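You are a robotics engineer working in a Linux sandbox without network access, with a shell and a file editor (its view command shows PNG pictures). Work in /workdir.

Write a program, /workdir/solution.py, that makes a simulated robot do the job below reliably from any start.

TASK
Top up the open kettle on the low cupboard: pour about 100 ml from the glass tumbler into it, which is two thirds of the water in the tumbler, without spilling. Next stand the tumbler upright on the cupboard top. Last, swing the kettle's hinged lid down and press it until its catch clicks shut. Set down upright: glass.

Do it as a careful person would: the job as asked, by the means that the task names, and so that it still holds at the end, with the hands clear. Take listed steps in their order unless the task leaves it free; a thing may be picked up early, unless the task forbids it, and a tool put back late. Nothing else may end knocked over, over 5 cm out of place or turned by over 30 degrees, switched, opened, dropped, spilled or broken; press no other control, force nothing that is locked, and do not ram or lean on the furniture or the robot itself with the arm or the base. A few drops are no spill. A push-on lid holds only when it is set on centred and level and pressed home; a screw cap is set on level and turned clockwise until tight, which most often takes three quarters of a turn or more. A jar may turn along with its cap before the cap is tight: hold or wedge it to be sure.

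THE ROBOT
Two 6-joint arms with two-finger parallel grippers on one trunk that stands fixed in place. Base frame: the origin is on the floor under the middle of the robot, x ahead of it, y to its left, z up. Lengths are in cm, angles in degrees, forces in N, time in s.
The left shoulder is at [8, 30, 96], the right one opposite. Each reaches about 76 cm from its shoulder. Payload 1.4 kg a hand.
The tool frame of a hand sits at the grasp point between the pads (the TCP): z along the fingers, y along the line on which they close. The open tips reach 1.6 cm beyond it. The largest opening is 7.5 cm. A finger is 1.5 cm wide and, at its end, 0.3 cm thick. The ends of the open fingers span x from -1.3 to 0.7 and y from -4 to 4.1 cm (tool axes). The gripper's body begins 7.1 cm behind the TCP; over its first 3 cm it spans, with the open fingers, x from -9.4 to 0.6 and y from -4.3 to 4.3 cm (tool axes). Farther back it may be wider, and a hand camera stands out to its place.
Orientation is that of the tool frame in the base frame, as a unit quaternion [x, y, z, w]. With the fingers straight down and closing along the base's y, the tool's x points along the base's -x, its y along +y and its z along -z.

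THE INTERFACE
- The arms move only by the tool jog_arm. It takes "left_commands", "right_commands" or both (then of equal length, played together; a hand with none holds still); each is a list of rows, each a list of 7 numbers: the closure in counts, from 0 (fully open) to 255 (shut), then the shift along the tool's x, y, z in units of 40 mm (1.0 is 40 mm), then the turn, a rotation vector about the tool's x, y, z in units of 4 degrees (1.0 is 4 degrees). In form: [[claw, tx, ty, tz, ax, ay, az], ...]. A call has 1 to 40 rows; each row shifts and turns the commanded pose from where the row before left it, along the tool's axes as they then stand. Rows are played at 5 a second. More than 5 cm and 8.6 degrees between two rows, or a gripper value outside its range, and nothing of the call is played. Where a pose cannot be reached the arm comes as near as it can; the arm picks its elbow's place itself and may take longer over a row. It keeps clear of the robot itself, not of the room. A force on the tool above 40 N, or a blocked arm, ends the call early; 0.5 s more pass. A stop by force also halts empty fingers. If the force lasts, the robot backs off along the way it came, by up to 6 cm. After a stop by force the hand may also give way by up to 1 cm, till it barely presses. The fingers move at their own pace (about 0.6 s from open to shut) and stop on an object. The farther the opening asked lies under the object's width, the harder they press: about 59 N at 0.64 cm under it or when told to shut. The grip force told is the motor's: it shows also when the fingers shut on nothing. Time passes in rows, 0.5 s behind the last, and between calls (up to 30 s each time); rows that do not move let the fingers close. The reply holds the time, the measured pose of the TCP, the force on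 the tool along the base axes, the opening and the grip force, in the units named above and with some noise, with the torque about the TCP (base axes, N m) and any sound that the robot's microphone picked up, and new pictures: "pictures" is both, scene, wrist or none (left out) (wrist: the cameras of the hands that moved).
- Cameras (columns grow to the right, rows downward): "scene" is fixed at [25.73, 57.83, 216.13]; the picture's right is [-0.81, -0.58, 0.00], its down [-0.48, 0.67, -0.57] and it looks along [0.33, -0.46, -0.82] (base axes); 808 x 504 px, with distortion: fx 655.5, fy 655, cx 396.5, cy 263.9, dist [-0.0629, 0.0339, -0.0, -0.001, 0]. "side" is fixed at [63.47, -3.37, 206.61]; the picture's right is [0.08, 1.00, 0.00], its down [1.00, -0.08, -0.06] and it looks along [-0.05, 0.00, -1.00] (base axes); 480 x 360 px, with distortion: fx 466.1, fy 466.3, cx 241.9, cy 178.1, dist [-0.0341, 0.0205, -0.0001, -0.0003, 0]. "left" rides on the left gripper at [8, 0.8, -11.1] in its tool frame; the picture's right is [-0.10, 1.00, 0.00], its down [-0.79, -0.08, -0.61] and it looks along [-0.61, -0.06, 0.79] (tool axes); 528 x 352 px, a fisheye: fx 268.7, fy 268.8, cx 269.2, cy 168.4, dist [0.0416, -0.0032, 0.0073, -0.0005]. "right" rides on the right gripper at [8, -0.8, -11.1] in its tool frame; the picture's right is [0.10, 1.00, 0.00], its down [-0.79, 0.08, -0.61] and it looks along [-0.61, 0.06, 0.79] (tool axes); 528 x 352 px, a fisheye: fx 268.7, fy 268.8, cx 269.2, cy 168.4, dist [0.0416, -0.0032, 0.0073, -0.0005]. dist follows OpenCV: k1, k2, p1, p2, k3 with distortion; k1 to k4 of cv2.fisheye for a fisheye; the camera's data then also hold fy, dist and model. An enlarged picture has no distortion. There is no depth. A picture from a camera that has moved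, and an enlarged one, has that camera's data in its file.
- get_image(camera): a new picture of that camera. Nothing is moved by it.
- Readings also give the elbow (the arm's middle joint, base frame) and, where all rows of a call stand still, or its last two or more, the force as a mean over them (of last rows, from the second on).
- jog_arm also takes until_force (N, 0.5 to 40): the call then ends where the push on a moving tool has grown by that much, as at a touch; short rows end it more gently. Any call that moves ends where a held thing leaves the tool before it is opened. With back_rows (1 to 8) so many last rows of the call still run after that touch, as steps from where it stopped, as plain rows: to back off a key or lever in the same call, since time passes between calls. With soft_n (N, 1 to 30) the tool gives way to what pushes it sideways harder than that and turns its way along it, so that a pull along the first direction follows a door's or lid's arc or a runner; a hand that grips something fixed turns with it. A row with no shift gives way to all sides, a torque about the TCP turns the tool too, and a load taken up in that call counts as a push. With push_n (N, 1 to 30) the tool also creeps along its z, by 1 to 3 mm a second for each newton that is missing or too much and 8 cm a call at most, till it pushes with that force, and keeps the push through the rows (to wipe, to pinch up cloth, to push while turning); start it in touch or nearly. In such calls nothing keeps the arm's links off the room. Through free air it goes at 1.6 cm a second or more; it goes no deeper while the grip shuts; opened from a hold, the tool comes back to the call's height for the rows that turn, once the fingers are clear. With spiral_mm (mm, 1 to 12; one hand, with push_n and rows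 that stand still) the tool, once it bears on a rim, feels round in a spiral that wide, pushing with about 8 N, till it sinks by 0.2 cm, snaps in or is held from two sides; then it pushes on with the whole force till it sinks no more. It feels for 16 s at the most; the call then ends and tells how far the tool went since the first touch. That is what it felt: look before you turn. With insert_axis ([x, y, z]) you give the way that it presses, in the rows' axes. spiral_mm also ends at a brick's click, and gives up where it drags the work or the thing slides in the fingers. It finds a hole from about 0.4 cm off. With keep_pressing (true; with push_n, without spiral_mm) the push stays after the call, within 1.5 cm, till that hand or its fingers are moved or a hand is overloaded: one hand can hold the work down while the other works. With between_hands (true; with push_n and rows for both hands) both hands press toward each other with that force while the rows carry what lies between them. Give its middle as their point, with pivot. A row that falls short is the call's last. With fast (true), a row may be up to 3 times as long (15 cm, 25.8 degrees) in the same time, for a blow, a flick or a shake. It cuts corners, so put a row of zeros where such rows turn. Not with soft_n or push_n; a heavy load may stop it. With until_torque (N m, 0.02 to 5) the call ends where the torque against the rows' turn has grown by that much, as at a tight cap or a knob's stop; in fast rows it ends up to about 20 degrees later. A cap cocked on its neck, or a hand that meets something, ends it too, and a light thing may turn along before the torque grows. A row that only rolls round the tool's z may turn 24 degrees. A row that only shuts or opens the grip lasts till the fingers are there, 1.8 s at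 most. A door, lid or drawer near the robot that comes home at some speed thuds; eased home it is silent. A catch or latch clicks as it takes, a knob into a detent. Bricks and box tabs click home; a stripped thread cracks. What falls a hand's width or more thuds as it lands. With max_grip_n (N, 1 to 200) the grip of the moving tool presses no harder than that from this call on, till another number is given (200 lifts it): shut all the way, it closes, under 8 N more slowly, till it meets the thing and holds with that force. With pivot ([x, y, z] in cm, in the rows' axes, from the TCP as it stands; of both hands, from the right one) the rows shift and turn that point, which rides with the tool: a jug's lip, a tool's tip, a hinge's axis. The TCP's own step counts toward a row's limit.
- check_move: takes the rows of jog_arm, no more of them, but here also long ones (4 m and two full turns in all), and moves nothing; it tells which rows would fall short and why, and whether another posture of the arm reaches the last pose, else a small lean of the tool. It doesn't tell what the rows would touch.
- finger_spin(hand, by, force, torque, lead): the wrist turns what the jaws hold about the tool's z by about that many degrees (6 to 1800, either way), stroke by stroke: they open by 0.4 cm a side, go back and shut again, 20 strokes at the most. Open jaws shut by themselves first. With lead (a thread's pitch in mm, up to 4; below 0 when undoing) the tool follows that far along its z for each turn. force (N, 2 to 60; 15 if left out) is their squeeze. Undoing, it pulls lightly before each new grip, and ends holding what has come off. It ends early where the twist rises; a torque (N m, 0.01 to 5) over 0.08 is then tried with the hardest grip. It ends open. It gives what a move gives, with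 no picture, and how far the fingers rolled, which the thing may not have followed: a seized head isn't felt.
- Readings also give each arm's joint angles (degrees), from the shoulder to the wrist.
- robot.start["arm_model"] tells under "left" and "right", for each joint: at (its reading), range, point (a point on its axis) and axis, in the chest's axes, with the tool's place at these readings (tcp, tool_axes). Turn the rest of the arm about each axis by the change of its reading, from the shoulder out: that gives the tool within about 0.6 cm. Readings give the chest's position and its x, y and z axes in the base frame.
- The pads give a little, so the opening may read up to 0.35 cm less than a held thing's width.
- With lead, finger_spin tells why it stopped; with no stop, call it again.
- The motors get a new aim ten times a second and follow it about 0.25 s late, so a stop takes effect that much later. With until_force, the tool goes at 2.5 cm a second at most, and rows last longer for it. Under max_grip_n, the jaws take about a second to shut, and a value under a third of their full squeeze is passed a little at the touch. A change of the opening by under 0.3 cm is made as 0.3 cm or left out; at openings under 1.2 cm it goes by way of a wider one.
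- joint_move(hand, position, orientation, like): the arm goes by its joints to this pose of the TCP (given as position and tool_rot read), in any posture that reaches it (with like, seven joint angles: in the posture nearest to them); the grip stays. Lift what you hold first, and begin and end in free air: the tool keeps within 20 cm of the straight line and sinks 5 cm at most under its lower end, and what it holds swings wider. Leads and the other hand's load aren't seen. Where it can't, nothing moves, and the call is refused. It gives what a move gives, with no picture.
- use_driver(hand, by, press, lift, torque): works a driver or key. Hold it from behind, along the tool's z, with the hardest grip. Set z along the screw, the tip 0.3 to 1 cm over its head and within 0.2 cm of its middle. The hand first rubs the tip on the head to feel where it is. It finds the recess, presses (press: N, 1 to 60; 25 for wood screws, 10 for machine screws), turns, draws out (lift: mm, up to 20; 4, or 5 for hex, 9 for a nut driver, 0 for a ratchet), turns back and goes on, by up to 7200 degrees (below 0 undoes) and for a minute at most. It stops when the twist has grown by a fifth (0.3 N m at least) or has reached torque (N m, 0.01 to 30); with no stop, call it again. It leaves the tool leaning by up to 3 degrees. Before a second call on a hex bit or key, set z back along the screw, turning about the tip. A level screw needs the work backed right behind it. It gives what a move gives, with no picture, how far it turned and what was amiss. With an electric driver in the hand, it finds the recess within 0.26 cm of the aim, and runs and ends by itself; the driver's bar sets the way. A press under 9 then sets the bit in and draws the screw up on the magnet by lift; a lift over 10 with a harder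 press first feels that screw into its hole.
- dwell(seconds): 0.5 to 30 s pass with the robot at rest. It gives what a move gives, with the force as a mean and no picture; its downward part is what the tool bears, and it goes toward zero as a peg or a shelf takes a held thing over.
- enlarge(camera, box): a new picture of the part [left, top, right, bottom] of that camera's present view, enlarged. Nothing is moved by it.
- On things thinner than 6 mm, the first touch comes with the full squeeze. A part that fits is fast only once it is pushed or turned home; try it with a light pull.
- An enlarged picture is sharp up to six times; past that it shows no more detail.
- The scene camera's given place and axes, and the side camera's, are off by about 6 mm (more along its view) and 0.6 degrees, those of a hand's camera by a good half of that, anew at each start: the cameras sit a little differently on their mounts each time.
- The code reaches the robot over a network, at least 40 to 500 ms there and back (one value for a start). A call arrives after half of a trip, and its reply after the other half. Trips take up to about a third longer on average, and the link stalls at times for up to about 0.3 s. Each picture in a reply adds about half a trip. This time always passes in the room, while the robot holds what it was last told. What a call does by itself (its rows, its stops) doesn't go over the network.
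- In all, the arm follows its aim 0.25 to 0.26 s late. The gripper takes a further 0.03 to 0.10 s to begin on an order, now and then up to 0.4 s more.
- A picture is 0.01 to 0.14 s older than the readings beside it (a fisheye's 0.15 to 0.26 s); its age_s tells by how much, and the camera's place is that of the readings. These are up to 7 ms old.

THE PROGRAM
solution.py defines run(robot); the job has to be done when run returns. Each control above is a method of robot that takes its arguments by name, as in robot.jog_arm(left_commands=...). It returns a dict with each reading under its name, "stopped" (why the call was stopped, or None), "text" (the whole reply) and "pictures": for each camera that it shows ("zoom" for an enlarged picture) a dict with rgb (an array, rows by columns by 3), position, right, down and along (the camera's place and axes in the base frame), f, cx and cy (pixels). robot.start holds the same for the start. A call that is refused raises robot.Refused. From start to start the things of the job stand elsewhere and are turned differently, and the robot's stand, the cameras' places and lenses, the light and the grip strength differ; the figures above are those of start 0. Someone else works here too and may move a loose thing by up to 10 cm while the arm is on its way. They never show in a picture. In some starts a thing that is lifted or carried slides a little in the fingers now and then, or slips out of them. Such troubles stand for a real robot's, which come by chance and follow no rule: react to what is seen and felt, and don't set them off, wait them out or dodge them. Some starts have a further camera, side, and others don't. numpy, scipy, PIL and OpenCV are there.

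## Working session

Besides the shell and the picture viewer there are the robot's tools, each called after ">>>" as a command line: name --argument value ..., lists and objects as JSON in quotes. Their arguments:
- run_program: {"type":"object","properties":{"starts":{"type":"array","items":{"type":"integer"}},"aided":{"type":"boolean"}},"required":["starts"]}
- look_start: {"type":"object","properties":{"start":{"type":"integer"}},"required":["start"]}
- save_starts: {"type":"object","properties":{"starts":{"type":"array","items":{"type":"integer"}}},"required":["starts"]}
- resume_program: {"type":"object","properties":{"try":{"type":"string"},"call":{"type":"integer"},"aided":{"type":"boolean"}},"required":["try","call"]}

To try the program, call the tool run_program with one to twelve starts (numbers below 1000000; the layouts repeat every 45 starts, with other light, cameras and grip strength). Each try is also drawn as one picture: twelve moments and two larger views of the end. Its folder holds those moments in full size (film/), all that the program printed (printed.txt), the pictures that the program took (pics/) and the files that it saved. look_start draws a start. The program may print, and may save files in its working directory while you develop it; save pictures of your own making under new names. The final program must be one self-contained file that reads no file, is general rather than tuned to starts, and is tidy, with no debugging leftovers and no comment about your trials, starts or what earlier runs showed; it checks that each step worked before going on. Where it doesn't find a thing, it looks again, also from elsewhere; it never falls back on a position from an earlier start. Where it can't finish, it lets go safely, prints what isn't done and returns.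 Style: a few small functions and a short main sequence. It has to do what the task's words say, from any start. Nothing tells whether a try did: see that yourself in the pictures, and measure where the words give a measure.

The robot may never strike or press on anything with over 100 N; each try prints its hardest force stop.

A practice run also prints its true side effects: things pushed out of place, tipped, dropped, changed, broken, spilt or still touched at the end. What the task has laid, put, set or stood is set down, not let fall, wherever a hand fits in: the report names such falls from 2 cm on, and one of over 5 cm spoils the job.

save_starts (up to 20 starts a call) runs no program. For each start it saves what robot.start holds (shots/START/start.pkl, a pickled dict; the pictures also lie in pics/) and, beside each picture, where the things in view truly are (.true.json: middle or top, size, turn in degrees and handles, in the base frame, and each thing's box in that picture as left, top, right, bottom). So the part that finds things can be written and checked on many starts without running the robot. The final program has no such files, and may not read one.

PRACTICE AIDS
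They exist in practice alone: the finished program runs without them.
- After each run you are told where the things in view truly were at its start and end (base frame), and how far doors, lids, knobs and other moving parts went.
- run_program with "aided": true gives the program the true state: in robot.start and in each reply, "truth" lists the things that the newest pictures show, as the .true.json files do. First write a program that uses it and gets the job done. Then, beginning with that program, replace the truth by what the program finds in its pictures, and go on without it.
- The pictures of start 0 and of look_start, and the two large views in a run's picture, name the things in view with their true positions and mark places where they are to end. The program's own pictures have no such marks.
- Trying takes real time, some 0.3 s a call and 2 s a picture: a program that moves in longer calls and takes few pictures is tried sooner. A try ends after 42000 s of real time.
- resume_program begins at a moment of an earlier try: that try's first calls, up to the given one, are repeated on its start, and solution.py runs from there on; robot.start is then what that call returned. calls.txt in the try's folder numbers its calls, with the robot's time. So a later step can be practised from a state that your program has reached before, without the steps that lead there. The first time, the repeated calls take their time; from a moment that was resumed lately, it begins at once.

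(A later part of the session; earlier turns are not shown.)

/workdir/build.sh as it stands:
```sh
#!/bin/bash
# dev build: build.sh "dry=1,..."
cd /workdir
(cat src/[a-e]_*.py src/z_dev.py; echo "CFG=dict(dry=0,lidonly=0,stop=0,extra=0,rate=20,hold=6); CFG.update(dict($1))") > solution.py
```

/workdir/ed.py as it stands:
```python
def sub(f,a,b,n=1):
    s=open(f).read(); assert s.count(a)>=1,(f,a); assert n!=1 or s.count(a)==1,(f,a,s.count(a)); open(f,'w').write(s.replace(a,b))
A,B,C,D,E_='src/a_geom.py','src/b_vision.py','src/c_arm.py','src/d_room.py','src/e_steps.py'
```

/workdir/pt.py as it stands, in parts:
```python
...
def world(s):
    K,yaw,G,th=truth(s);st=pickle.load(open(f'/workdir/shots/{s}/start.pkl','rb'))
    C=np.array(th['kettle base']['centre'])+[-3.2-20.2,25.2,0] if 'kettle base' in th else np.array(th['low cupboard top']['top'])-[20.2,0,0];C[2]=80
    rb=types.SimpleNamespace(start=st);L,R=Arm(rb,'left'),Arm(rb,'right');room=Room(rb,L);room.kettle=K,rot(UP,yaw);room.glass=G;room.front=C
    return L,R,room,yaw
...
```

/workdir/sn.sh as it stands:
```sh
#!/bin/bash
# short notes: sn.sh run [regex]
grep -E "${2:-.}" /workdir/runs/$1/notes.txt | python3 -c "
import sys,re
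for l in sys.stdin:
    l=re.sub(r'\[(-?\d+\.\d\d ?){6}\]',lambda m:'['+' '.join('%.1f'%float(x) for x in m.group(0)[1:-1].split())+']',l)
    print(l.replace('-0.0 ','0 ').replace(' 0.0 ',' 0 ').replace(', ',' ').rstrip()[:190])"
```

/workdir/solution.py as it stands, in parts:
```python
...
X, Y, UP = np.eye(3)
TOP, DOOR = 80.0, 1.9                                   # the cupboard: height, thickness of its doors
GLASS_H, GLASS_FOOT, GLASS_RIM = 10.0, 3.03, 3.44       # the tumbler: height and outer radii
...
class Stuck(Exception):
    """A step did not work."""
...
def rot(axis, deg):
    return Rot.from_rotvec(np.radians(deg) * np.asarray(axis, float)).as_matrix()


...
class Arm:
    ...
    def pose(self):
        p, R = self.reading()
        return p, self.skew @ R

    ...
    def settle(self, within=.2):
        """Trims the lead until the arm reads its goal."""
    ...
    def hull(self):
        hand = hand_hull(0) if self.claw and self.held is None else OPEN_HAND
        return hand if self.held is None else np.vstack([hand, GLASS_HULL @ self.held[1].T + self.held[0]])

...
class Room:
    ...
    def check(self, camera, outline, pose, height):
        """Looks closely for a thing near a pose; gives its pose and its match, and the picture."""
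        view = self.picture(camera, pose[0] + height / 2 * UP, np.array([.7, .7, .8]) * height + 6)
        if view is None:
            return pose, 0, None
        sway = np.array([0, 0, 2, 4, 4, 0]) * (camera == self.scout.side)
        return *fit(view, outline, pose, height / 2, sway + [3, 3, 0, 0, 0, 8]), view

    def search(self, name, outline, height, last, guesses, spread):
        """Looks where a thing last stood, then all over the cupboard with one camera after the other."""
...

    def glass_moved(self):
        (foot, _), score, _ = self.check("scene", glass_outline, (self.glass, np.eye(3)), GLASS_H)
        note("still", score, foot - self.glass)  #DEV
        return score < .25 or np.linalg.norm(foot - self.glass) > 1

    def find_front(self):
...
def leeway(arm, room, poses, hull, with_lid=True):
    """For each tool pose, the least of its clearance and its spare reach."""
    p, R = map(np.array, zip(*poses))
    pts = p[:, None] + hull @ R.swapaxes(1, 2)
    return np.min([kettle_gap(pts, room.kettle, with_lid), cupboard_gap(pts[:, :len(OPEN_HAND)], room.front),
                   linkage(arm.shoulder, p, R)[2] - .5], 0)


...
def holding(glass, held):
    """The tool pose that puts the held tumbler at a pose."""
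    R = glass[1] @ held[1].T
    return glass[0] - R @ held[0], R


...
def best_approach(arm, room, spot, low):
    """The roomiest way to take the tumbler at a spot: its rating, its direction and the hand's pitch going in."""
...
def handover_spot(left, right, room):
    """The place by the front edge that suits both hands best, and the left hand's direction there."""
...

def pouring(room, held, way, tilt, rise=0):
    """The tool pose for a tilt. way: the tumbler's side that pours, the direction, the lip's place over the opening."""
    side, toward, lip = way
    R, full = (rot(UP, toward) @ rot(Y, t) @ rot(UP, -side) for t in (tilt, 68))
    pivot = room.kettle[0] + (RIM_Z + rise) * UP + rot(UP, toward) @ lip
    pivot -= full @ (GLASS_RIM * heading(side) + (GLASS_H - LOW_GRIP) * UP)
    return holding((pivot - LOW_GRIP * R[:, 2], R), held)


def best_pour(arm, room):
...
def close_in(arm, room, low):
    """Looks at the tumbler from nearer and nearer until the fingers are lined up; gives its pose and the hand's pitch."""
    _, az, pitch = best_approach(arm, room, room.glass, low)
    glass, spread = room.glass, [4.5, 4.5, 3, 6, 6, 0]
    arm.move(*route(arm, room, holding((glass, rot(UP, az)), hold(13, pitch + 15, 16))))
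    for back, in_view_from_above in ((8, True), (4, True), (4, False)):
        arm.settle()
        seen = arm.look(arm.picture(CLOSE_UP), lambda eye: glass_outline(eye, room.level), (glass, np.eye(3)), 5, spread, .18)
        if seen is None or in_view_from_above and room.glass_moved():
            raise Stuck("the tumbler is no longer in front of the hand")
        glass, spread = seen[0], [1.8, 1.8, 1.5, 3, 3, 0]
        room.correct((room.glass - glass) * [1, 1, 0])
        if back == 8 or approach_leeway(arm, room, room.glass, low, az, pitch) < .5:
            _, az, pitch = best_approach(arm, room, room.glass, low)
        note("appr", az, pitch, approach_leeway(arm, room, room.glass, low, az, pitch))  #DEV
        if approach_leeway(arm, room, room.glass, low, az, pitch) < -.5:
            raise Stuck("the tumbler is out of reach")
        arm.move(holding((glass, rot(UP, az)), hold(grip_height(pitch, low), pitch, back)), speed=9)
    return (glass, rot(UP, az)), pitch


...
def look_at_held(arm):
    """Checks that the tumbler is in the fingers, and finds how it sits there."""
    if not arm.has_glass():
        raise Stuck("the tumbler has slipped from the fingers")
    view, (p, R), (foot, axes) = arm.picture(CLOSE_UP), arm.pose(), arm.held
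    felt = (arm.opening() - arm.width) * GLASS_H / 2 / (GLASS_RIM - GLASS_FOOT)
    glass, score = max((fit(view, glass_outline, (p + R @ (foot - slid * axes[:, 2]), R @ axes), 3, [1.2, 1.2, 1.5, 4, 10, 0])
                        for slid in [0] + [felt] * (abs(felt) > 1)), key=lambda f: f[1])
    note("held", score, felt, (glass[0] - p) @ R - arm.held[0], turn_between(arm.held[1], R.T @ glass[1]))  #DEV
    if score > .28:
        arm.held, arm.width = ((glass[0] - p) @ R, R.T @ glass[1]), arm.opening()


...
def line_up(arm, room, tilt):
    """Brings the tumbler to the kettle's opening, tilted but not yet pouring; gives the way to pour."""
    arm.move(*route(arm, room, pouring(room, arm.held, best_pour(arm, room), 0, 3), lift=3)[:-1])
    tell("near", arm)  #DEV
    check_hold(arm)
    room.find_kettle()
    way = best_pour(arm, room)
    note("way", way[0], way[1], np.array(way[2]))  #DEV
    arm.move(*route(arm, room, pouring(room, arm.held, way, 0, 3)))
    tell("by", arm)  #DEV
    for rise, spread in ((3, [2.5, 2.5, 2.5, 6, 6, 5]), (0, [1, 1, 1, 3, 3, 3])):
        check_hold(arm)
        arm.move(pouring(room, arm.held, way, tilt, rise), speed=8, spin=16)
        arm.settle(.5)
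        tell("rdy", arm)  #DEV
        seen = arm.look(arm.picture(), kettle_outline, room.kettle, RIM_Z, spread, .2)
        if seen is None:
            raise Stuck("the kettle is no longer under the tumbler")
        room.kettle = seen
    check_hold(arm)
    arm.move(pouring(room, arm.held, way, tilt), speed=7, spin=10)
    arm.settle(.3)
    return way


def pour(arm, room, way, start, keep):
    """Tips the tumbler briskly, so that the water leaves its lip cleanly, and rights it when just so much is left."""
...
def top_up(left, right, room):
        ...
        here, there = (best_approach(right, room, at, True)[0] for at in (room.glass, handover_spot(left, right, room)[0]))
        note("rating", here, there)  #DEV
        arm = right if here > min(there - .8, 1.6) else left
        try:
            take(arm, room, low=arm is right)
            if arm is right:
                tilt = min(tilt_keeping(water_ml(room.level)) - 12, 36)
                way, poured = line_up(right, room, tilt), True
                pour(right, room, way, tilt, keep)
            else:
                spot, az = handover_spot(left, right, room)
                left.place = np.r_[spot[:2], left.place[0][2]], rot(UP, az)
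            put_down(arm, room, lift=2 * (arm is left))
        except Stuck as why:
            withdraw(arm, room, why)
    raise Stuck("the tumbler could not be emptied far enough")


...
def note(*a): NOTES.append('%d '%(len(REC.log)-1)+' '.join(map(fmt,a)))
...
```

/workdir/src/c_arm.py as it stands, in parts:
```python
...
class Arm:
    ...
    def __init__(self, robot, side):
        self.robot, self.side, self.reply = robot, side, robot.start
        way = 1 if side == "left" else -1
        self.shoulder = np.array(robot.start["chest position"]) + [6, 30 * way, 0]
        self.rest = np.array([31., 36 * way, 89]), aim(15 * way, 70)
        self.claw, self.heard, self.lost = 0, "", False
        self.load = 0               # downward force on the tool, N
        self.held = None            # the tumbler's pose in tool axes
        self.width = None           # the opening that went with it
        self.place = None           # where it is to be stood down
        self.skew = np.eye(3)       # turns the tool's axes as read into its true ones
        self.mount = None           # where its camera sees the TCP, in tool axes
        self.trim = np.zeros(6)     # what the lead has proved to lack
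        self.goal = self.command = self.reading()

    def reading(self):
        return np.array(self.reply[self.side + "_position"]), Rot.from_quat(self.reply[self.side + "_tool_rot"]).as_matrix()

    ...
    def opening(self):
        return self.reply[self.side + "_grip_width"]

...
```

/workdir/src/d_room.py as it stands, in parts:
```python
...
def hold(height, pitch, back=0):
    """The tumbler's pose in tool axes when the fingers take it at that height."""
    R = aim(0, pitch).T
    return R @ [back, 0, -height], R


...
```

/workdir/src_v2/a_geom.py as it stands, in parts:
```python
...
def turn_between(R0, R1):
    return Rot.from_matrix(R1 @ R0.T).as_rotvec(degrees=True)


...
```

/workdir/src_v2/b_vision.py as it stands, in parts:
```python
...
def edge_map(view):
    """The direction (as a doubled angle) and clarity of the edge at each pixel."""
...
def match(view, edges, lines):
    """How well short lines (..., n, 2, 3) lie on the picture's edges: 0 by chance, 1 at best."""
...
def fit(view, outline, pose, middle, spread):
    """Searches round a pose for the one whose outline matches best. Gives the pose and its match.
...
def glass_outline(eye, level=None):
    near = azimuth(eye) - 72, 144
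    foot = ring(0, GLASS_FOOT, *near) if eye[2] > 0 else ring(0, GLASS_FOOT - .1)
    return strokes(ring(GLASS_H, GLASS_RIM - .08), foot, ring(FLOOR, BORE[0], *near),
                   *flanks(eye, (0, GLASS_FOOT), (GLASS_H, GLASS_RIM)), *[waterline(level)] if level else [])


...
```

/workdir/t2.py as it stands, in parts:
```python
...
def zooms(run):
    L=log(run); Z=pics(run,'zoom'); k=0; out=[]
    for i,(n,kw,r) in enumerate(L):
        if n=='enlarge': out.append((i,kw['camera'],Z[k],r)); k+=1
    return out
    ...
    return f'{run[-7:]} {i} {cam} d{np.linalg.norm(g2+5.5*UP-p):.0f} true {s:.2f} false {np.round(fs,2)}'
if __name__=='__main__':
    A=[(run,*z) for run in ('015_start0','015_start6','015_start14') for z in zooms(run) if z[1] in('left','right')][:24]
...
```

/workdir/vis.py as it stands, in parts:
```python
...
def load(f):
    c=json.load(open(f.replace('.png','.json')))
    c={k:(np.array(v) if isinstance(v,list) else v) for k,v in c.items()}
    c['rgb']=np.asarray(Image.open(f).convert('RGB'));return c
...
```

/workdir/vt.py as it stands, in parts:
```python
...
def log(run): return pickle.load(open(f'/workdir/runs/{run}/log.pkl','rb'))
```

>>> run_program --starts '[14,24,2]' --aided true

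```text
start 14: the program ran to its end; ended at 248 s after 97 calls; force stops 0; side effects: none; picture: runs/024_start14/film.png
truly, at the start (base frame, cm): brush glass middle [66.7, 26.2, 85.0], turned -45.0 degrees; kettle middle [72.0, -1.9, 89.8], turned 90.0 degrees; low cupboard top top [79.8, 0.0, 80.0], turned -90.0 degrees; kettle lid middle [71.9, 0.3, 105.6], turned to 81.9 degrees (shut 0.0, open 82.0); kettle base middle [83.0, -25.2, 81.1], turned -90.0 degrees
truly, at the end (base frame, cm): brush glass middle [63.0, 14.5, 85.0], turned -56.0 degrees; kettle middle [72.0, -1.9, 89.8], turned 90.0 degrees; low cupboard top top [79.8, 0.0, 80.0], turned -90.0 degrees; kettle lid middle [72.0, -4.7, 99.9], turned to -0.0 degrees (shut 0.0, open 82.0)
truly, parts that move: kettle lid turns from 0 (shut) to 82 (open) degrees: 81.9 at the start, -0 to 81.9 on the way, -0 at the end; kettle switch turns from 0 (shut) to 14 (open) degrees: -0 at the start, -0 to -0 on the way, 0 at the end; soap pump slides from 0 (shut) to 13 (open) mm: -0 at the start, -0 to -0 on the way, -0 at the end; left low cupboard door turns from 0 (shut) to 108 (open) degrees: 0 at the start, 0 to 0 on the way, 0 at the end
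Poured about 97 ml of 155 ml; the tumbler stands.
The lid has clicked shut.

start 24: the program ran to its end; ended at 208 s after 100 calls; force stops 0; side effects: none; picture: runs/024_start24/film.png
truly, at the start (base frame, cm): brush glass middle [74.1, 18.0, 85.0], turned -30.0 degrees; kettle middle [67.5, 0.2, 89.8], turned 85.0 degrees; low cupboard top top [79.8, 0.0, 80.0], turned -90.0 degrees; kettle lid middle [67.6, 2.4, 105.6], turned to 81.9 degrees (shut 0.0, open 82.0); kettle base middle [83.0, -25.2, 81.1], turned -90.0 degrees
truly, at the end (base frame, cm): brush glass middle [62.7, 15.2, 85.0], turned -19.0 degrees; kettle middle [67.5, 0.2, 89.8], turned 85.0 degrees; low cupboard top top [79.8, 0.0, 80.0], turned -90.0 degrees; kettle lid middle [67.2, -2.6, 99.9], turned to -0.0 degrees (shut 0.0, open 82.0)
truly, parts that move: kettle lid turns from 0 (shut) to 82 (open) degrees: 81.9 at the start, -0 to 81.9 on the way, -0 at the end; kettle switch turns from 0 (shut) to 14 (open) degrees: -0 at the start, -0 to -0 on the way, 0 at the end; soap pump slides from 0 (shut) to 13 (open) mm: -0 at the start, -0 to -0 on the way, -0 at the end; left low cupboard door turns from 0 (shut) to 108 (open) degrees: 0 at the start, 0 to 0 on the way, 0 at the end
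Poured about 104 ml of 155 ml; the tumbler stands.
The lid has clicked shut.

start 2: the program ran to its end; ended at 211 s after 97 calls; force stops 0; side effects: none; picture: runs/024_start2/film.png
truly, at the start (base frame, cm): brush glass middle [62.0, 12.6, 85.0], turned 12.0 degrees; kettle middle [65.5, -5.5, 89.8], turned -88.0 degrees; low cupboard top top [74.8, -5.0, 80.0], turned -90.0 degrees; kettle lid middle [65.7, -7.7, 105.6], turned to 81.9 degrees (shut 0.0, open 82.0); kettle switch middle [56.0, -8.3, 82.2], turned to -0.0 degrees (shut 0.0, open 14.0); kettle base middle [78.0, -30.2, 81.1], turned -90.0 degrees
truly, at the end (base frame, cm): brush glass middle [59.0, 13.7, 85.0], turned 11.0 degrees; kettle middle [65.5, -5.5, 89.8], turned -88.0 degrees; low cupboard top top [74.8, -5.0, 80.0], turned -90.0 degrees; kettle lid middle [65.5, -2.7, 99.9], turned to -0.0 degrees (shut 0.0, open 82.0); kettle switch middle [56.0, -8.3, 82.2], turned to 0.0 degrees (shut 0.0, open 14.0)
truly, parts that move: kettle lid turns from 0 (shut) to 82 (open) degrees: 81.9 at the start, -0 to 81.9 on the way, -0 at the end; kettle switch turns from 0 (shut) to 14 (open) degrees: -0 at the start, -0 to -0 on the way, 0 at the end; soap pump slides from 0 (shut) to 13 (open) mm: -0 at the start, -0 to -0 on the way, -0 at the end; left low cupboard door turns from 0 (shut) to 108 (open) degrees: 0 at the start, 0 to 0 on the way, 0 at the end
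Poured about 111 ml of 156 ml; the tumbler stands.
The lid has clicked shut.
```

```bash
cd /workdir; for s in 14 24 2; do echo == $s; ./sn.sh 024_start$s "held|near|by |rdy|go|up |over|down|open|at |press|lid|AGAIN|way|rating|end lee" | sed 's/ trim \[[^]]*\]//' | cut -c1-140; done
```

```text
== 14
12 rating -9.43 0.84
27 at l t 52.80 miss [0.2 -0.1 0 -0.1 0 -0.2] p [66.45 26.36 85.77] true [66.7 26.2 85.0] 0
30 held 0.55 0.00 [-0.05 -0.07 0.16] [0.34 -0.09 -0.59]
31 over l t 68.30 miss [0.1 -0.1 -0.1 -0.1 -0.2 -0.1] est [63.18 13.87 86.92] 0.26 true [63.2 14.1 86.5] 1 w 6.69
32 down l t 72.30 miss [0.5 -0.3 0 -0.2 -1.1 -0.2] est [62.79 14.06 85.31] 1.07 true [62.9 14.2 85.1] 1 w 6.69
33 open l t 75.10 miss [0.5 -0.3 0 -0.2 -1.1 -0.2] p [62.65 14.11 85.88] true [62.8 14.2 85.0] 0
37 rating 1.92 1.87
57 at r t 123.10 miss [0.0 0 0 -0.1 0.4 0.1] p [61.43 14.58 85.47] true [62.8 14.2 85.0] 0
59 near r t 134.80 miss [0.0 -0.1 0.1 -0.1 -0.1 -0.2] est [55.31 -14.13 109.30] 0.07 true [56.0 -14.2 107.5] 3 w 6.36
60 held 0.51 0.00 [-0.10 0.15 -0.74] [-0.00 3.95 1.61]
61 way 60 70 [-2.50 1.00 4.50]
62 by r t 142.10 miss [0.0 0.1 -0.1 -0.1 -0.1 -0.0] est [66.64 -13.63 109.48] 0.15 true [68.0 -13.9 107.4] 3 w 6.36
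63 held 0.50 0.00 [-0.04 -0.02 -0.01] [0.03 -0.20 0.36]
64 rdy r t 148.30 miss [0.0 0 0.1 -0.7 -0.4 -0.0] est [66.95 -12.78 108.94] 34.78 true [68.0 -13.1 106.9] 33 w 6.36
66 held 0.48 0.00 [-0.02 -0.00 -0.06] [0.01 -0.25 0.03]
67 rdy r t 154.60 miss [0.1 0.2 0 -0.7 -0.3 -0.1] est [67.67 -12.75 108.02] 34.72 true [68.7 -12.8 105.9] 34 w 6.36
69 held 0.47 0.00 [-0.06 0.12 0.03] [0.02 -0.06 0.24]
70 go35.3 r t 161.40 miss [0.1 -0.1 -0.2 -0.7 0 -0.3] est [67.78 -12.42 108.28] 34.60 true [68.8 -12.7 106.2] 34 w 6.36
70 end lee [-0.10] 0.40
72 up r t 171.80 miss [0.1 -0.2 -0.2 0.1 -0.1 -0.3] est [67.50 -13.09 110.49] 0.16 true [68.9 -13.2 108.4] 1 w 6.36
73 held 0.52 0.00 [0.19 -0.18 -0.00] [-0.03 0.29 -0.38]
75 held 0.53 0.00 [-0.06 0.06 -0.00] [0.00 -0.15 -0.03]
76 over r t 186.60 miss [0.2 -0.3 -0.1 0 -0.3 -0.0] est [61.47 14.91 88.54] 0.35 true [63.0 14.8 86.3] 2 w 6.36
77 down r t 190.40 miss [0.3 -0.2 -0.1 -0.3 -0.2 -0.2] est [61.33 14.86 87.10] 0.42 true [62.9 14.6 85.1] 2 w 6.36
78 open r t 192.80 miss [0.3 -0.2 -0.1 -0.1 -0.2 0.1] p [61.69 14.95 85.54] true [63.1 14.5 85.0] 0
89 lid0 l t 221.20 miss [0.0 0.1 0 0 -0.2 0.4] lid 81.90 F [-6.00 1.60 -1.70]
90 lid1 l t 228.00 miss [-0.3 -0.3 -1.4 0.1 0.3 0.4] lid 2.80 F [-3.40 2.50 0.80]
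91 press10 l t 234.60 miss [-0.4 0 -1.0 0.6 1.1 0.0] lid 0.20 F [-9.40 5.80 -1.10] heard=click
95 lid? 0.69 0.54
== 24
12 rating -6.93 1.97
32 at l t 45.10 miss [0 0 -0.1 -0.1 0.1 -0.0] p [75.27 17.78 84.91] true [74.1 18.0 85.0] 0
35 held 0.52 -0.37 [0.14 0.15 -0.09] [-0.14 0.11 0.31]
36 over l t 59.70 miss [0.2 -0.2 0 -0.1 -0.4 0.1] est [64.26 16.09 85.35] 0.44 true [63.3 15.5 86.5] 2 w 6.59
37 down l t 63.10 miss [0.5 -0.1 0.1 -0.4 -1.5 0.3] est [63.86 16.08 83.74] 1.54 true [63.0 15.6 85.0] 1 w 6.59
38 open l t 65.00 miss [0.4 -0.1 -0.1 -0.4 -1.1 0.3] p [64.13 15.91 84.96] true [63.0 15.5 85.0] 0
42 rating 0.95 0.72
58 at r t 98.20 miss [-0.1 0 -0.1 0 0.3 -0.3] p [63.71 15.19 82.90] true [63.0 15.5 85.0] 0
60 near r t 109.00 miss [0.1 0 0.1 0.1 -0.3 -0.0] est [51.94 -11.38 110.24] 0.30 true [51.1 -11.2 110.9] 1 w 6.48
61 held 0.48 0.00 [0.12 -0.01 -0.18] [-0.00 1.07 0.43]
62 way 60 100 [-1.00 0.00 5.50]
63 by r t 115.00 miss [0.3 -0.2 -0.2 0 0.2 -0.4] est [69.10 -11.21 110.57] 0.19 true [68.3 -10.8 111.3] 0 w 6.48
64 held 0.50 0.00 [-0.01 0.03 -0.03] [0.00 0.13 0.26]
65 rdy r t 120.40 miss [0.2 0.2 0 -0.4 -0.5 0.3] est [69.08 -10.75 110.13] 34.27 true [68.6 -10.7 110.7] 35 w 6.48
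67 held 0.50 0.00 [0.02 -0.10 -0.05] [-0.01 -0.25 -0.59]
68 rdy r t 124.70 miss [0.2 0.2 -0.1 -0.3 -0.4 0.3] est [69.24 -8.98 105.64] 34.40 true [68.8 -8.9 106.1] 33 w 6.48
70 held 0.51 0.00 [-0.00 0.03 0.08] [-0.00 0.55 -0.17]
71 go34.8 r t 130.10 miss [0.0 0 -0.1 -0.4 -0.2 0.2] est [69.18 -9.32 106.54] 34.33 true [68.6 -9.0 107.0] 33 w 6.48
71 end lee [2.04] 2.60
73 up r t 139.50 miss [0.2 -0.2 -0.2 0 0.2 -0.4] est [69.17 -9.99 108.91] 0.20 true [68.5 -9.5 109.6] 1 w 6.44
74 held 0.53 -0.49 [-0.05 0.04 0.19] [-0.00 1.93 -0.23]
76 held 0.54 -0.85 [0.10 0.06 -0.08] [0.04 1.39 0.56]
78 over r t 156.80 miss [0.1 0 -0.1 0.1 0 -0.1] est [63.66 15.26 85.88] 0.08 true [62.8 15.3 86.5] 1 w 6.37
79 down r t 160.20 miss [0.1 0.1 0.1 0.4 -0.1 -0.3] est [63.60 15.24 84.28] 0.45 true [62.8 15.3 85.1] 1 w 6.37
80 open r t 162.00 miss [0.1 0.1 0.1 0.4 -0.2 -0.2] p [63.24 14.97 82.85] true [62.7 15.2 85.0] 0
92 lid0 l t 185.60 miss [-0.1 -0.1 -0.1 0.1 0.2 -0.1] lid 81.90 F [-4.50 0.10 -1.40]
93 lid1 l t 192.00 miss [-0.4 -0.4 -1.4 0.2 1.0 0.4] lid 2.80 F [-0.20 0.00 2.00]
94 press10 l t 198.20 miss [-0.3 0.4 -0.8 1.1 1.6 0.5] lid 0.20 F [-9.90 6.20 -2.30] heard=click
98 lid? 0.68 0.54
== 2
12 rating 1.06 2.44
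26 at l t 39.70 miss [0.0 0 0 0 -0.3 0.1] p [62.56 12.96 84.11] true [62.0 12.6 85.0] 0
29 held 0.60 0.00 [0.08 0.06 -0.23] [-0.02 1.03 0.04]
30 over l t 52.70 miss [0.2 0 -0.1 -0.1 -0.2 0.2] est [59.65 14.09 85.26] 0.25 true [59.2 13.7 86.6] 1 w 6.57
31 down l t 56.10 miss [0.6 -0.1 0 -0.4 -1.1 0.3] est [59.29 14.21 83.62] 1.14 true [58.9 13.7 85.0] 0 w 6.57
32 open l t 57.80 miss [0.6 -0.1 0.4 -0.5 -1.5 0.3] p [59.35 14.14 83.71] true [58.9 13.7 85.0] 0
36 rating 2.27 2.26
54 at r t 93.60 miss [-0.1 0.1 0.2 -0.1 -0.2 -0.1] p [58.66 13.61 84.30] true [58.9 13.7 85.0] 0
56 near r t 103.30 miss [-0.1 0.3 -0.1 0.1 -0.1 -0.1] est [57.51 5.92 109.50] 0.15 true [57.5 6.0 108.8] 1 w 6.47
57 held 0.42 0.00 [-0.06 -0.09 -0.38] [-0.00 0.15 -1.14]
58 way -60 -60 [-2.50 0.00 4.50]
59 by r t 108.40 miss [0.2 0.1 -0.3 0.1 0.1 0.0] est [60.12 6.05 109.62] 0.13 true [60.3 6.3 108.8] 1 w 6.47
60 held 0.44 0.00 [-0.00 0.01 0.01] [-0.00 -0.08 -0.08]
61 rdy r t 114.10 miss [0.3 0.1 0 0.6 -0.2 -0.7] est [60.46 5.31 109.03] 35.59 true [60.6 5.4 108.2] 36 w 6.47
63 held 0.35 0.00 [-0.23 0.02 0.09] [-0.09 -4.14 0.35]
64 rdy r t 118.60 miss [0.3 0 -0.2 0.2 0 -0.8] est [60.52 5.72 106.78] 35.87 true [60.7 6.1 105.7] 37 w 6.47
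66 held 0.34 0.00 [0.04 0.00 -0.00] [0.03 0.06 -0.37]
69 go36.0 r t 132.40 miss [0 0.1 0 0.1 -0.1 0.1] est [60.98 5.49 106.40] 35.93 true [61.2 5.7 105.3] 37 w 6.46
69 end lee [1.82] 3.21
71 up r t 141.90 miss [-0.2 0.2 -0.5 -0.7 0.5 0.7] est [60.74 6.05 109.25] 0.84 true [61.3 6.1 108.3] 1 w 6.46
72 held 0.41 -0.12 [0.19 0.02 -0.10] [0.06 4.04 0.45]
74 held 0.42 0.00 [0.01 -0.05 0.02] [-0.00 -0.19 0.03]
75 over r t 153.10 miss [-0.1 0 -0.4 -0.5 0.2 0.9] est [58.90 13.79 87.83] 0.47 true [59.1 14.0 86.7] 1 w 6.46
76 down r t 156.50 miss [0.1 0.2 0.1 -0.1 -0.6 0.9] est [58.68 13.63 85.91] 0.62 true [59.0 13.8 85.0] 0 w 6.46
77 open r t 159.20 miss [0.2 0.1 0 -0.2 -0.6 0.9] p [58.71 13.83 84.43] true [59.0 13.7 85.0] 0
88 lid0 r t 181.60 miss [-0.1 -0.1 0 0.1 0 -0.1] lid 81.90 F [-4.10 -0.10 -1.80]
89 lid1 r t 188.00 miss [-0.1 0.3 -1.2 0.2 0.3 -0.4] lid 2.90 F [0.10 -0.50 2.10]
90 press10 r t 194.30 miss [-0.1 -0.3 -0.5 -0.5 0.8 -0.8] lid 2.80 F [-5.90 -3.30 -1.70]
91 press14 r t 200.50 miss [-0.1 -0.2 -0.1 -0.1 0.2 -0.6] lid -0.00 F [-1.60 -0.50 -0.30] heard=click
95 lid? 0.64 0.48
```

View /workdir/runs/024_start24/film.png

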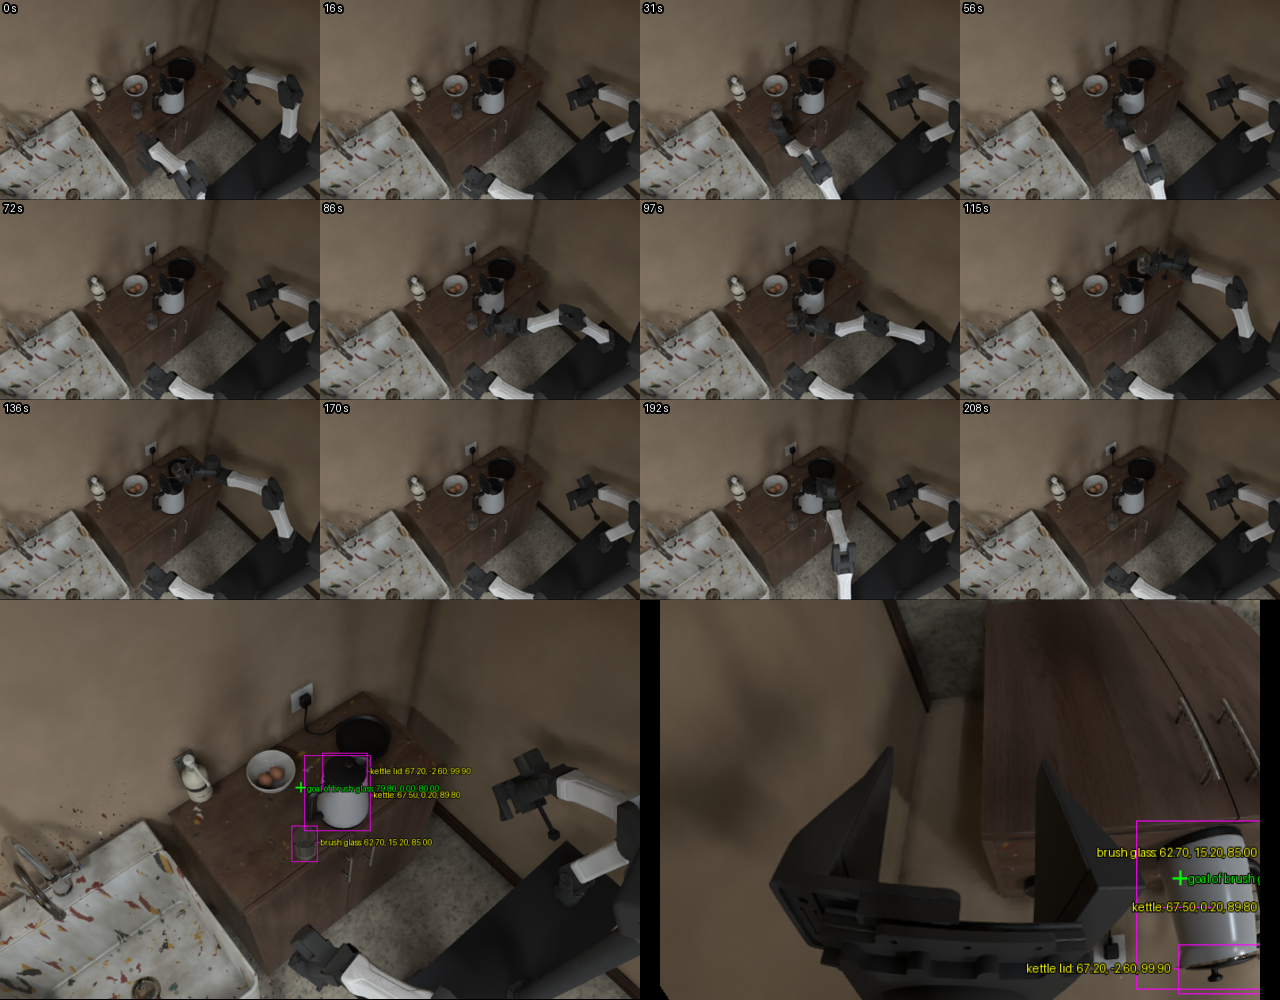

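```bash
cd /workdir && cat > t5.py <<'E'
from t2 import *
exec(open('/workdir/src/c_arm.py').read()); exec(open('/workdir/src/d_room.py').read())
import sys
def heldviews(run,h):
    L=log(run);out=[];mount=None
    for i,cam,f,r in zooms(run):
        if cam!=h: continue
        j=max(k for k in range(i) if L[k][0]=='jog_arm'); rr=L[j][2]; v=load(f)
        p=np.array(rr[h+'_position']);R=Rot.from_quat(rr[h+'_tool_rot']).as_matrix()
        if mount is None: mount=(fit(v,finger_outline,(p,R),0,[1.3,1.3,1.3,0,0,0])[0][0]-p)@R
        if rr[h+'_grip_width']<7.2:
            out.append((i,{**v,'position':(v['position']-R@mount-p)@R,**{k:np.array(v[k])@R for k in('right','down','along')}}))
    return out
def one(run):
    V=heldviews(run,'right');held=hold(3.5,0,.2);o=[]
    for k,(i,v) in enumerate(V):
        g,s=fit(v,glass_outline,held,3,[1.2,1.2,1.5,4,10,0])
        g2,s2=fit(v,glass_outline,held,3,[.1,.1,.1,.3,.3,0])
        lines=glass_outline((v['position']-held[0])@held[1])@held[1].T+held[0]
        s0=match(v,cv2.GaussianBlur(edge_map(v),(0,0),1.5),lines[None])[0]
        o.append(f"{i}: wide {s:.2f} ({turn_between(held[1],g[1])[1]:.1f}) tight {s2:.2f} ({turn_between(held[1],g2[1])[1]:.1f}) same {s0:.2f}")
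        if k==0: held=g
    return run+'\n  '+'\n  '.join(o)
if __name__=='__main__': print('\n'.join(Pool(2).map(one,sys.argv[1:])))
E
python3 t5.py 024_start2 024_start24 024_start14 021_start6
```

```text
024_start2
  57: wide 0.42 (0.2) tight 0.29 (0.0) same 0.17
  60: wide 0.44 (-0.1) tight 0.44 (-0.0) same 0.40
  63: wide 0.35 (-4.3) tight 0.37 (-0.0) same 0.33
  66: wide 0.37 (-0.4) tight 0.35 (-0.1) same 0.31
  72: wide 0.41 (-0.1) tight 0.41 (-0.0) same 0.37
  74: wide 0.42 (-0.4) tight 0.41 (-0.0) same 0.37
024_start24
  61: wide 0.48 (1.1) tight 0.42 (0.1) same 0.40
  64: wide 0.50 (0.1) tight 0.50 (0.0) same 0.45
  67: wide 0.50 (0.1) tight 0.49 (0.0) same 0.44
  70: wide 0.51 (0.4) tight 0.51 (0.0) same 0.47
  74: wide 0.53 (2.5) tight 0.42 (0.1) same 0.39
  76: wide 0.54 (3.8) tight 0.33 (0.0) same 0.32
024_start14
  60: wide 0.51 (4.0) tight 0.23 (0.0) same 0.16
  63: wide 0.50 (-0.2) tight 0.49 (-0.1) same 0.40
  66: wide 0.48 (-0.5) tight 0.46 (-0.0) same 0.33
  69: wide 0.48 (-0.4) tight 0.46 (-0.1) same 0.30
  73: wide 0.52 (-0.1) tight 0.50 (-0.0) same 0.43
  75: wide 0.53 (-0.4) tight 0.52 (-0.0) same 0.46
021_start6
  64: wide 0.27 (2.7) tight 0.19 (-0.1) same 0.12
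  70: wide 0.44 (-2.4) tight 0.33 (-0.1) same 0.29
  74: wide 0.46 (-2.5) tight 0.32 (-0.1) same 0.28
  77: wide 0.44 (-2.5) tight 0.32 (-0.1) same 0.30
  82: wide 0.41 (-2.7) tight 0.33 (-0.1) same 0.28
  86: wide 0.40 (-2.5) tight 0.31 (-0.0) same 0.26
```

```bash
cd /workdir && python3 - <<'E'
from ed import *
sub(E_,'''    glass, score = max((fit(view, glass_outline, (p + R @ (foot - slid * axes[:, 2]), R @ axes), 3, [1.2, 1.2, 1.5, 4, 10, 0])
                        for slid in [0] + [felt] * (abs(felt) > 1)), key=lambda f: f[1])
''','''    spread = np.array([1.2, 1.2, 1.5, 4, 10, 0])
    glass, score = max((fit(view, glass_outline, (p + R @ (foot - slid * axes[:, 2]), R @ axes), 3, share * spread)
                        for slid, share in [(0, .15), (0, 1)] + [(felt, 1)] * (abs(felt) > 1)), key=lambda f: f[1])
''')
sub(D,'''    def glass_moved(self):
        (foot, _), score, _ = self.check("scene", glass_outline, (self.glass, np.eye(3)), GLASS_H)
        note("still", score, foot - self.glass)  #DEV
        return score < .25 or np.linalg.norm(foot - self.glass) > 1
''','''    def moved(self, outline, pose, height):
        """Tells whether a thing has gone from where the scene camera showed it."""
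        (foot, _), score, _ = self.check("scene", outline, pose, height)
        note("still", score, foot - pose[0])  #DEV
        return score < .25 or np.linalg.norm(foot - pose[0]) > 1
''')
sub(E_,"room.glass_moved():","room.moved(glass_outline, (room.glass, np.eye(3)), GLASS_H):")
sub(E_,'''    way = best_pour(arm, room)
    note("way"''','''    stood, way = room.kettle, best_pour(arm, room)
    note("way"''')
sub(E_,'''    arm.settle(.3)
    return way
''','''    arm.settle(.3)
    if room.moved(kettle_outline, stood, 30):
        raise Stuck("the kettle has been moved")
    return way
''')
sub(D,'''def pouring(room''','''def further_in(arm, room):
    """The arm's place, moved away from the edge as far as the hand has room."""
    foot, R = arm.place
    for shift in (2.5, 2, 1.5, 1, .5, 0):
        poses = [holding((np.r_[foot[:2] + shift * X[:2], TOP + up], R), arm.held) for up in (0, 8)]
        if not shift or leeway(arm, room, poses, arm.hull()).min() > 1.2:
            return foot + shift * X, R


def pouring(room''')
sub(E_,'''                pour(right, room, way, tilt, keep)
''','''                pour(right, room, way, tilt, keep)
                right.place = further_in(right, room)
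''')
E
cat > final.sh <<'E'
#!/bin/bash
# final build: no dev lines
cd /workdir
cat src/[a-e]_*.py | grep -v '#DEV$' > solution.py
python3 - <<'P'
import ast,re,builtins
s=open('/workdir/solution.py').read();t=ast.parse(s)
assert not re.search(r'CFG|note\(|tell\(|peek\(|DEV|open\(',s)
names=[n.id for n in ast.walk(t) if isinstance(n,ast.Name) and isinstance(n.ctx,ast.Load)]+[n.attr for n in ast.walk(t) if isinstance(n,ast.Attribute) and isinstance(n.ctx,ast.Load)]
defs=[n.name for n in ast.walk(t) if isinstance(n,(ast.FunctionDef,ast.ClassDef))]+[n.id for n in ast.walk(t) if isinstance(n,ast.Name) and isinstance(n.ctx,ast.Store)]
args=[a.arg for n in ast.walk(t) if isinstance(n,ast.arguments) for a in n.args+n.kwonlyargs+[x for x in (n.vararg,n.kwarg) if x]]
print('unused',sorted({d for d in defs+args if d not in names and d not in('_','run','__init__')}))
print('undefined',sorted({n.id for n in ast.walk(t) if isinstance(n,ast.Name) and n.id not in defs+args+dir(builtins)+['np','cv2','Rot','product','why','again']}))
print(len(s.splitlines()),'lines, longest',max(map(len,s.splitlines())))
P
E
chmod +x final.sh; ./final.sh; python3 - <<'E'
from pt import *
for s in (14,24,6,2,7,16,0,8):
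    L,R,room,yaw=world(s);S,az=handover_spot(L,R,room);_,az,p=best_approach(R,room,S,True);R.held=hold(3.5,0,.2);R.place=S,rot(UP,az);R.claw=255
    print(s,(S-room.front)[0].round(1),(further_in(R,room)[0]-room.front)[0].round(1),end=' | ')
E
./build.sh "stop=0,dry=0,lidonly=0,peek=0,truth=0"
```

```text
unused []
undefined []
832 lines, longest 144
14 3.5 6.0 | 24 3.5 4.5 | 6 4.5 6.0 | 2 4.5 6.0 | 7 3.5 5.5 | 16 4.5 6.0 | 0 4.5 6.0 | 8 4.5 6.0 | 
```

>>> run_program --starts '[3,4,8,16,19,23]'

```text
start 3: the program ran to its end; ended at 197 s after 78 calls; force stops 0; side effects: none; picture: runs/025_start3/film.png
truly, at the start (base frame, cm): brush glass middle [55.7, 18.3, 85.0], turned 55.0 degrees; kettle middle [61.4, -8.0, 89.8], turned 88.0 degrees; low cupboard top top [69.8, -5.0, 80.0], turned -90.0 degrees; kettle lid middle [61.4, -5.8, 105.6], turned to 81.9 degrees (shut 0.0, open 82.0); kettle base middle [73.0, -30.2, 81.1], turned -90.0 degrees; kettle switch middle [71.1, -5.9, 82.2], turned to -0.0 degrees (shut 0.0, open 14.0)
truly, at the end (base frame, cm): brush glass middle [56.4, 18.1, 85.0], turned 57.0 degrees; kettle middle [61.4, -8.0, 89.8], turned 88.0 degrees; low cupboard top top [69.8, -5.0, 80.0], turned -90.0 degrees; kettle lid middle [61.3, -10.8, 99.9], turned to -0.0 degrees (shut 0.0, open 82.0); kettle base middle [73.0, -30.2, 81.1], turned -90.0 degrees
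truly, parts that move: kettle lid turns from 0 (shut) to 82 (open) degrees: 81.9 at the start, -0 to 81.9 on the way, -0 at the end; kettle switch turns from 0 (shut) to 14 (open) degrees: -0 at the start, -0 to -0 on the way, 0 at the end; soap pump slides from 0 (shut) to 13 (open) mm: -0 at the start, -0 to -0 on the way, -0 at the end; left low cupboard door turns from 0 (shut) to 108 (open) degrees: 0 at the start, 0 to 0 on the way, 0 at the end
Poured about 106 ml of 157 ml; the tumbler stands.
The lid has clicked shut.

start 4: the program ran to its end; ended at 176 s after 75 calls; force stops 0; side effects: none; picture: runs/025_start4/film.png
truly, at the start (base frame, cm): brush glass middle [53.4, 10.8, 85.0], turned -174.0 degrees; kettle middle [60.4, -8.7, 89.8], turned 83.0 degrees; low cupboard top top [69.8, -10.0, 80.0], turned -90.0 degrees; kettle lid middle [60.6, -6.5, 105.6], turned to 81.9 degrees (shut 0.0, open 82.0); kettle base middle [73.0, -35.2, 81.1], turned -90.0 degrees; kettle switch middle [70.3, -7.6, 82.2], turned to -0.0 degrees (shut 0.0, open 14.0)
truly, at the end (base frame, cm): brush glass middle [54.5, 10.7, 85.0], turned -174.0 degrees; kettle middle [60.4, -8.7, 89.8], turned 83.0 degrees; low cupboard top top [69.8, -10.0, 80.0], turned -90.0 degrees; kettle lid middle [60.0, -11.5, 99.9], turned to -0.0 degrees (shut 0.0, open 82.0); kettle base middle [73.0, -35.2, 81.1], turned -90.0 degrees
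truly, parts that move: kettle lid turns from 0 (shut) to 82 (open) degrees: 81.9 at the start, -0 to 81.9 on the way, -0 at the end; kettle switch turns from 0 (shut) to 14 (open) degrees: -0 at the start, -0 to -0 on the way, 0 at the end; left low cupboard door turns from 0 (shut) to 108 (open) degrees: 0 at the start, 0 to 0 on the way, 0 at the end; soap pump slides from 0 (shut) to 13 (open) mm: -0 at the start, -0 to -0 on the way, -0 at the end
Poured about 100 ml of 158 ml; the tumbler stands.
The lid has clicked shut.

start 8: the program ran to its end; ended at 219 s after 99 calls; force stops 0; side effects: none; picture: runs/025_start8/film.png
truly, at the start (base frame, cm): brush glass middle [67.5, 21.3, 85.0], turned 10.0 degrees; kettle middle [70.4, -5.1, 89.8], turned 88.0 degrees; low cupboard top top [79.8, -5.0, 80.0], turned -90.0 degrees; kettle lid middle [70.4, -2.9, 105.6], turned to 81.9 degrees (shut 0.0, open 82.0); kettle base middle [83.0, -30.2, 81.1], turned -90.0 degrees
truly, at the end (base frame, cm): brush glass middle [63.4, 13.6, 85.0], turned 4.0 degrees; kettle middle [70.4, -5.1, 89.8], turned 88.0 degrees; low cupboard top top [79.8, -5.0, 80.0], turned -90.0 degrees; kettle lid middle [70.3, -7.9, 99.9], turned to -0.0 degrees (shut 0.0, open 82.0)
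truly, parts that move: kettle lid turns from 0 (shut) to 82 (open) degrees: 81.9 at the start, -0 to 81.9 on the way, -0 at the end; kettle switch turns from 0 (shut) to 14 (open) degrees: -0 at the start, -0 to -0 on the way, 0 at the end; soap pump slides from 0 (shut) to 13 (open) mm: -0 at the start, -0 to -0 on the way, -0 at the end; left low cupboard door turns from 0 (shut) to 108 (open) degrees: 0 at the start, 0 to 0 on the way, 0 at the end
Poured about 105 ml of 157 ml; the tumbler stands.
The lid has clicked shut.

start 16: the program ran to its end; ended at 248 s after 103 calls; force stops 0; side effects: none; picture: runs/025_start16/film.png
truly, at the start (base frame, cm): brush glass middle [70.8, 11.1, 85.0], turned 146.0 degrees; kettle middle [72.0, -6.9, 89.8], turned 90.0 degrees; low cupboard top top [79.8, -5.0, 80.0], turned -90.0 degrees; kettle lid middle [71.9, -4.7, 105.6], turned to 81.9 degrees (shut 0.0, open 82.0); kettle base middle [83.0, -30.2, 81.1], turned -90.0 degrees
truly, at the end (base frame, cm): brush glass middle [65.0, 12.1, 85.0], turned 138.0 degrees; kettle middle [72.0, -6.9, 89.8], turned 90.0 degrees; low cupboard top top [79.8, -5.0, 80.0], turned -90.0 degrees; kettle lid middle [72.0, -9.7, 99.9], turned to -0.0 degrees (shut 0.0, open 82.0)
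truly, parts that move: kettle lid turns from 0 (shut) to 82 (open) degrees: 81.9 at the start, -0 to 81.9 on the way, -0 at the end; kettle switch turns from 0 (shut) to 14 (open) degrees: -0 at the start, -0 to -0 on the way, 0 at the end; soap pump slides from 0 (shut) to 13 (open) mm: -0 at the start, -0 to -0 on the way, -0 at the end; left low cupboard door turns from 0 (shut) to 108 (open) degrees: 0 at the start, 0 to 0 on the way, 0 at the end
Poured about 108 ml of 162 ml; the tumbler stands.
The lid has clicked shut.

start 19: the program ran to its end; ended at 226 s after 104 calls; force stops 0; side effects: none; picture: runs/025_start19/film.png
truly, at the start (base frame, cm): brush glass middle [69.9, 8.1, 85.0], turned 35.0 degrees; kettle middle [63.6, -11.7, 89.8], turned 178.0 degrees; low cupboard top top [74.8, -5.0, 80.0], turned -90.0 degrees; kettle lid middle [61.4, -11.7, 105.6], turned to 81.9 degrees (shut 0.0, open 82.0); kettle switch middle [61.5, -2.0, 82.2], turned to -0.0 degrees (shut 0.0, open 14.0); kettle base middle [78.0, -30.2, 81.1], turned -90.0 degrees
truly, at the end (base frame, cm): brush glass middle [60.5, 11.5, 85.0], turned 27.0 degrees; kettle middle [63.5, -11.7, 89.8], turned 178.0 degrees; low cupboard top top [74.8, -5.0, 80.0], turned -90.0 degrees; kettle lid middle [66.3, -11.8, 99.9], turned to -0.0 degrees (shut 0.0, open 82.0)
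truly, parts that move: kettle lid turns from 0 (shut) to 82 (open) degrees: 81.9 at the start, -0 to 81.9 on the way, -0 at the end; kettle switch turns from 0 (shut) to 14 (open) degrees: -0 at the start, -0 to -0 on the way, 0 at the end; soap pump slides from 0 (shut) to 13 (open) mm: -0 at the start, -0 to -0 on the way, -0 at the end; left low cupboard door turns from 0 (shut) to 108 (open) degrees: 0 at the start, 0 to 0 on the way, 0 at the end
Poured about 103 ml of 157 ml; the tumbler stands.
The lid has clicked shut.

start 23: the program ran to its end; ended at 259 s after 102 calls; force stops 0; side effects: none; picture: runs/025_start23/film.png
truly, at the start (base frame, cm): brush glass middle [62.4, 8.3, 85.0], turned 177.0 degrees; kettle middle [67.0, -11.9, 89.8], turned 90.0 degrees; low cupboard top top [74.8, -10.0, 80.0], turned -90.0 degrees; kettle lid middle [66.9, -9.7, 105.6], turned to 81.9 degrees (shut 0.0, open 82.0); kettle base middle [78.0, -35.2, 81.1], turned -90.0 degrees; kettle switch middle [76.7, -9.5, 82.2], turned to -0.0 degrees (shut 0.0, open 14.0)
truly, at the end (base frame, cm): brush glass middle [60.1, 7.6, 85.0], turned 178.0 degrees; kettle middle [67.0, -11.9, 89.8], turned 90.0 degrees; low cupboard top top [74.8, -10.0, 80.0], turned -90.0 degrees; kettle lid middle [66.9, -14.7, 99.9], turned to -0.0 degrees (shut 0.0, open 82.0)
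truly, parts that move: kettle lid turns from 0 (shut) to 82 (open) degrees: 81.9 at the start, -0 to 81.9 on the way, -0 at the end; kettle switch turns from 0 (shut) to 14 (open) degrees: -0 at the start, -0 to -0 on the way, 0 at the end; soap pump slides from 0 (shut) to 13 (open) mm: -0 at the start, -0 to -0 on the way, -0 at the end; left low cupboard door turns from 0 (shut) to 108 (open) degrees: 0 at the start, 0 to 0 on the way, 0 at the end
Poured about 123 ml of 137 ml; the tumbler stands.
The lid has clicked shut.
```

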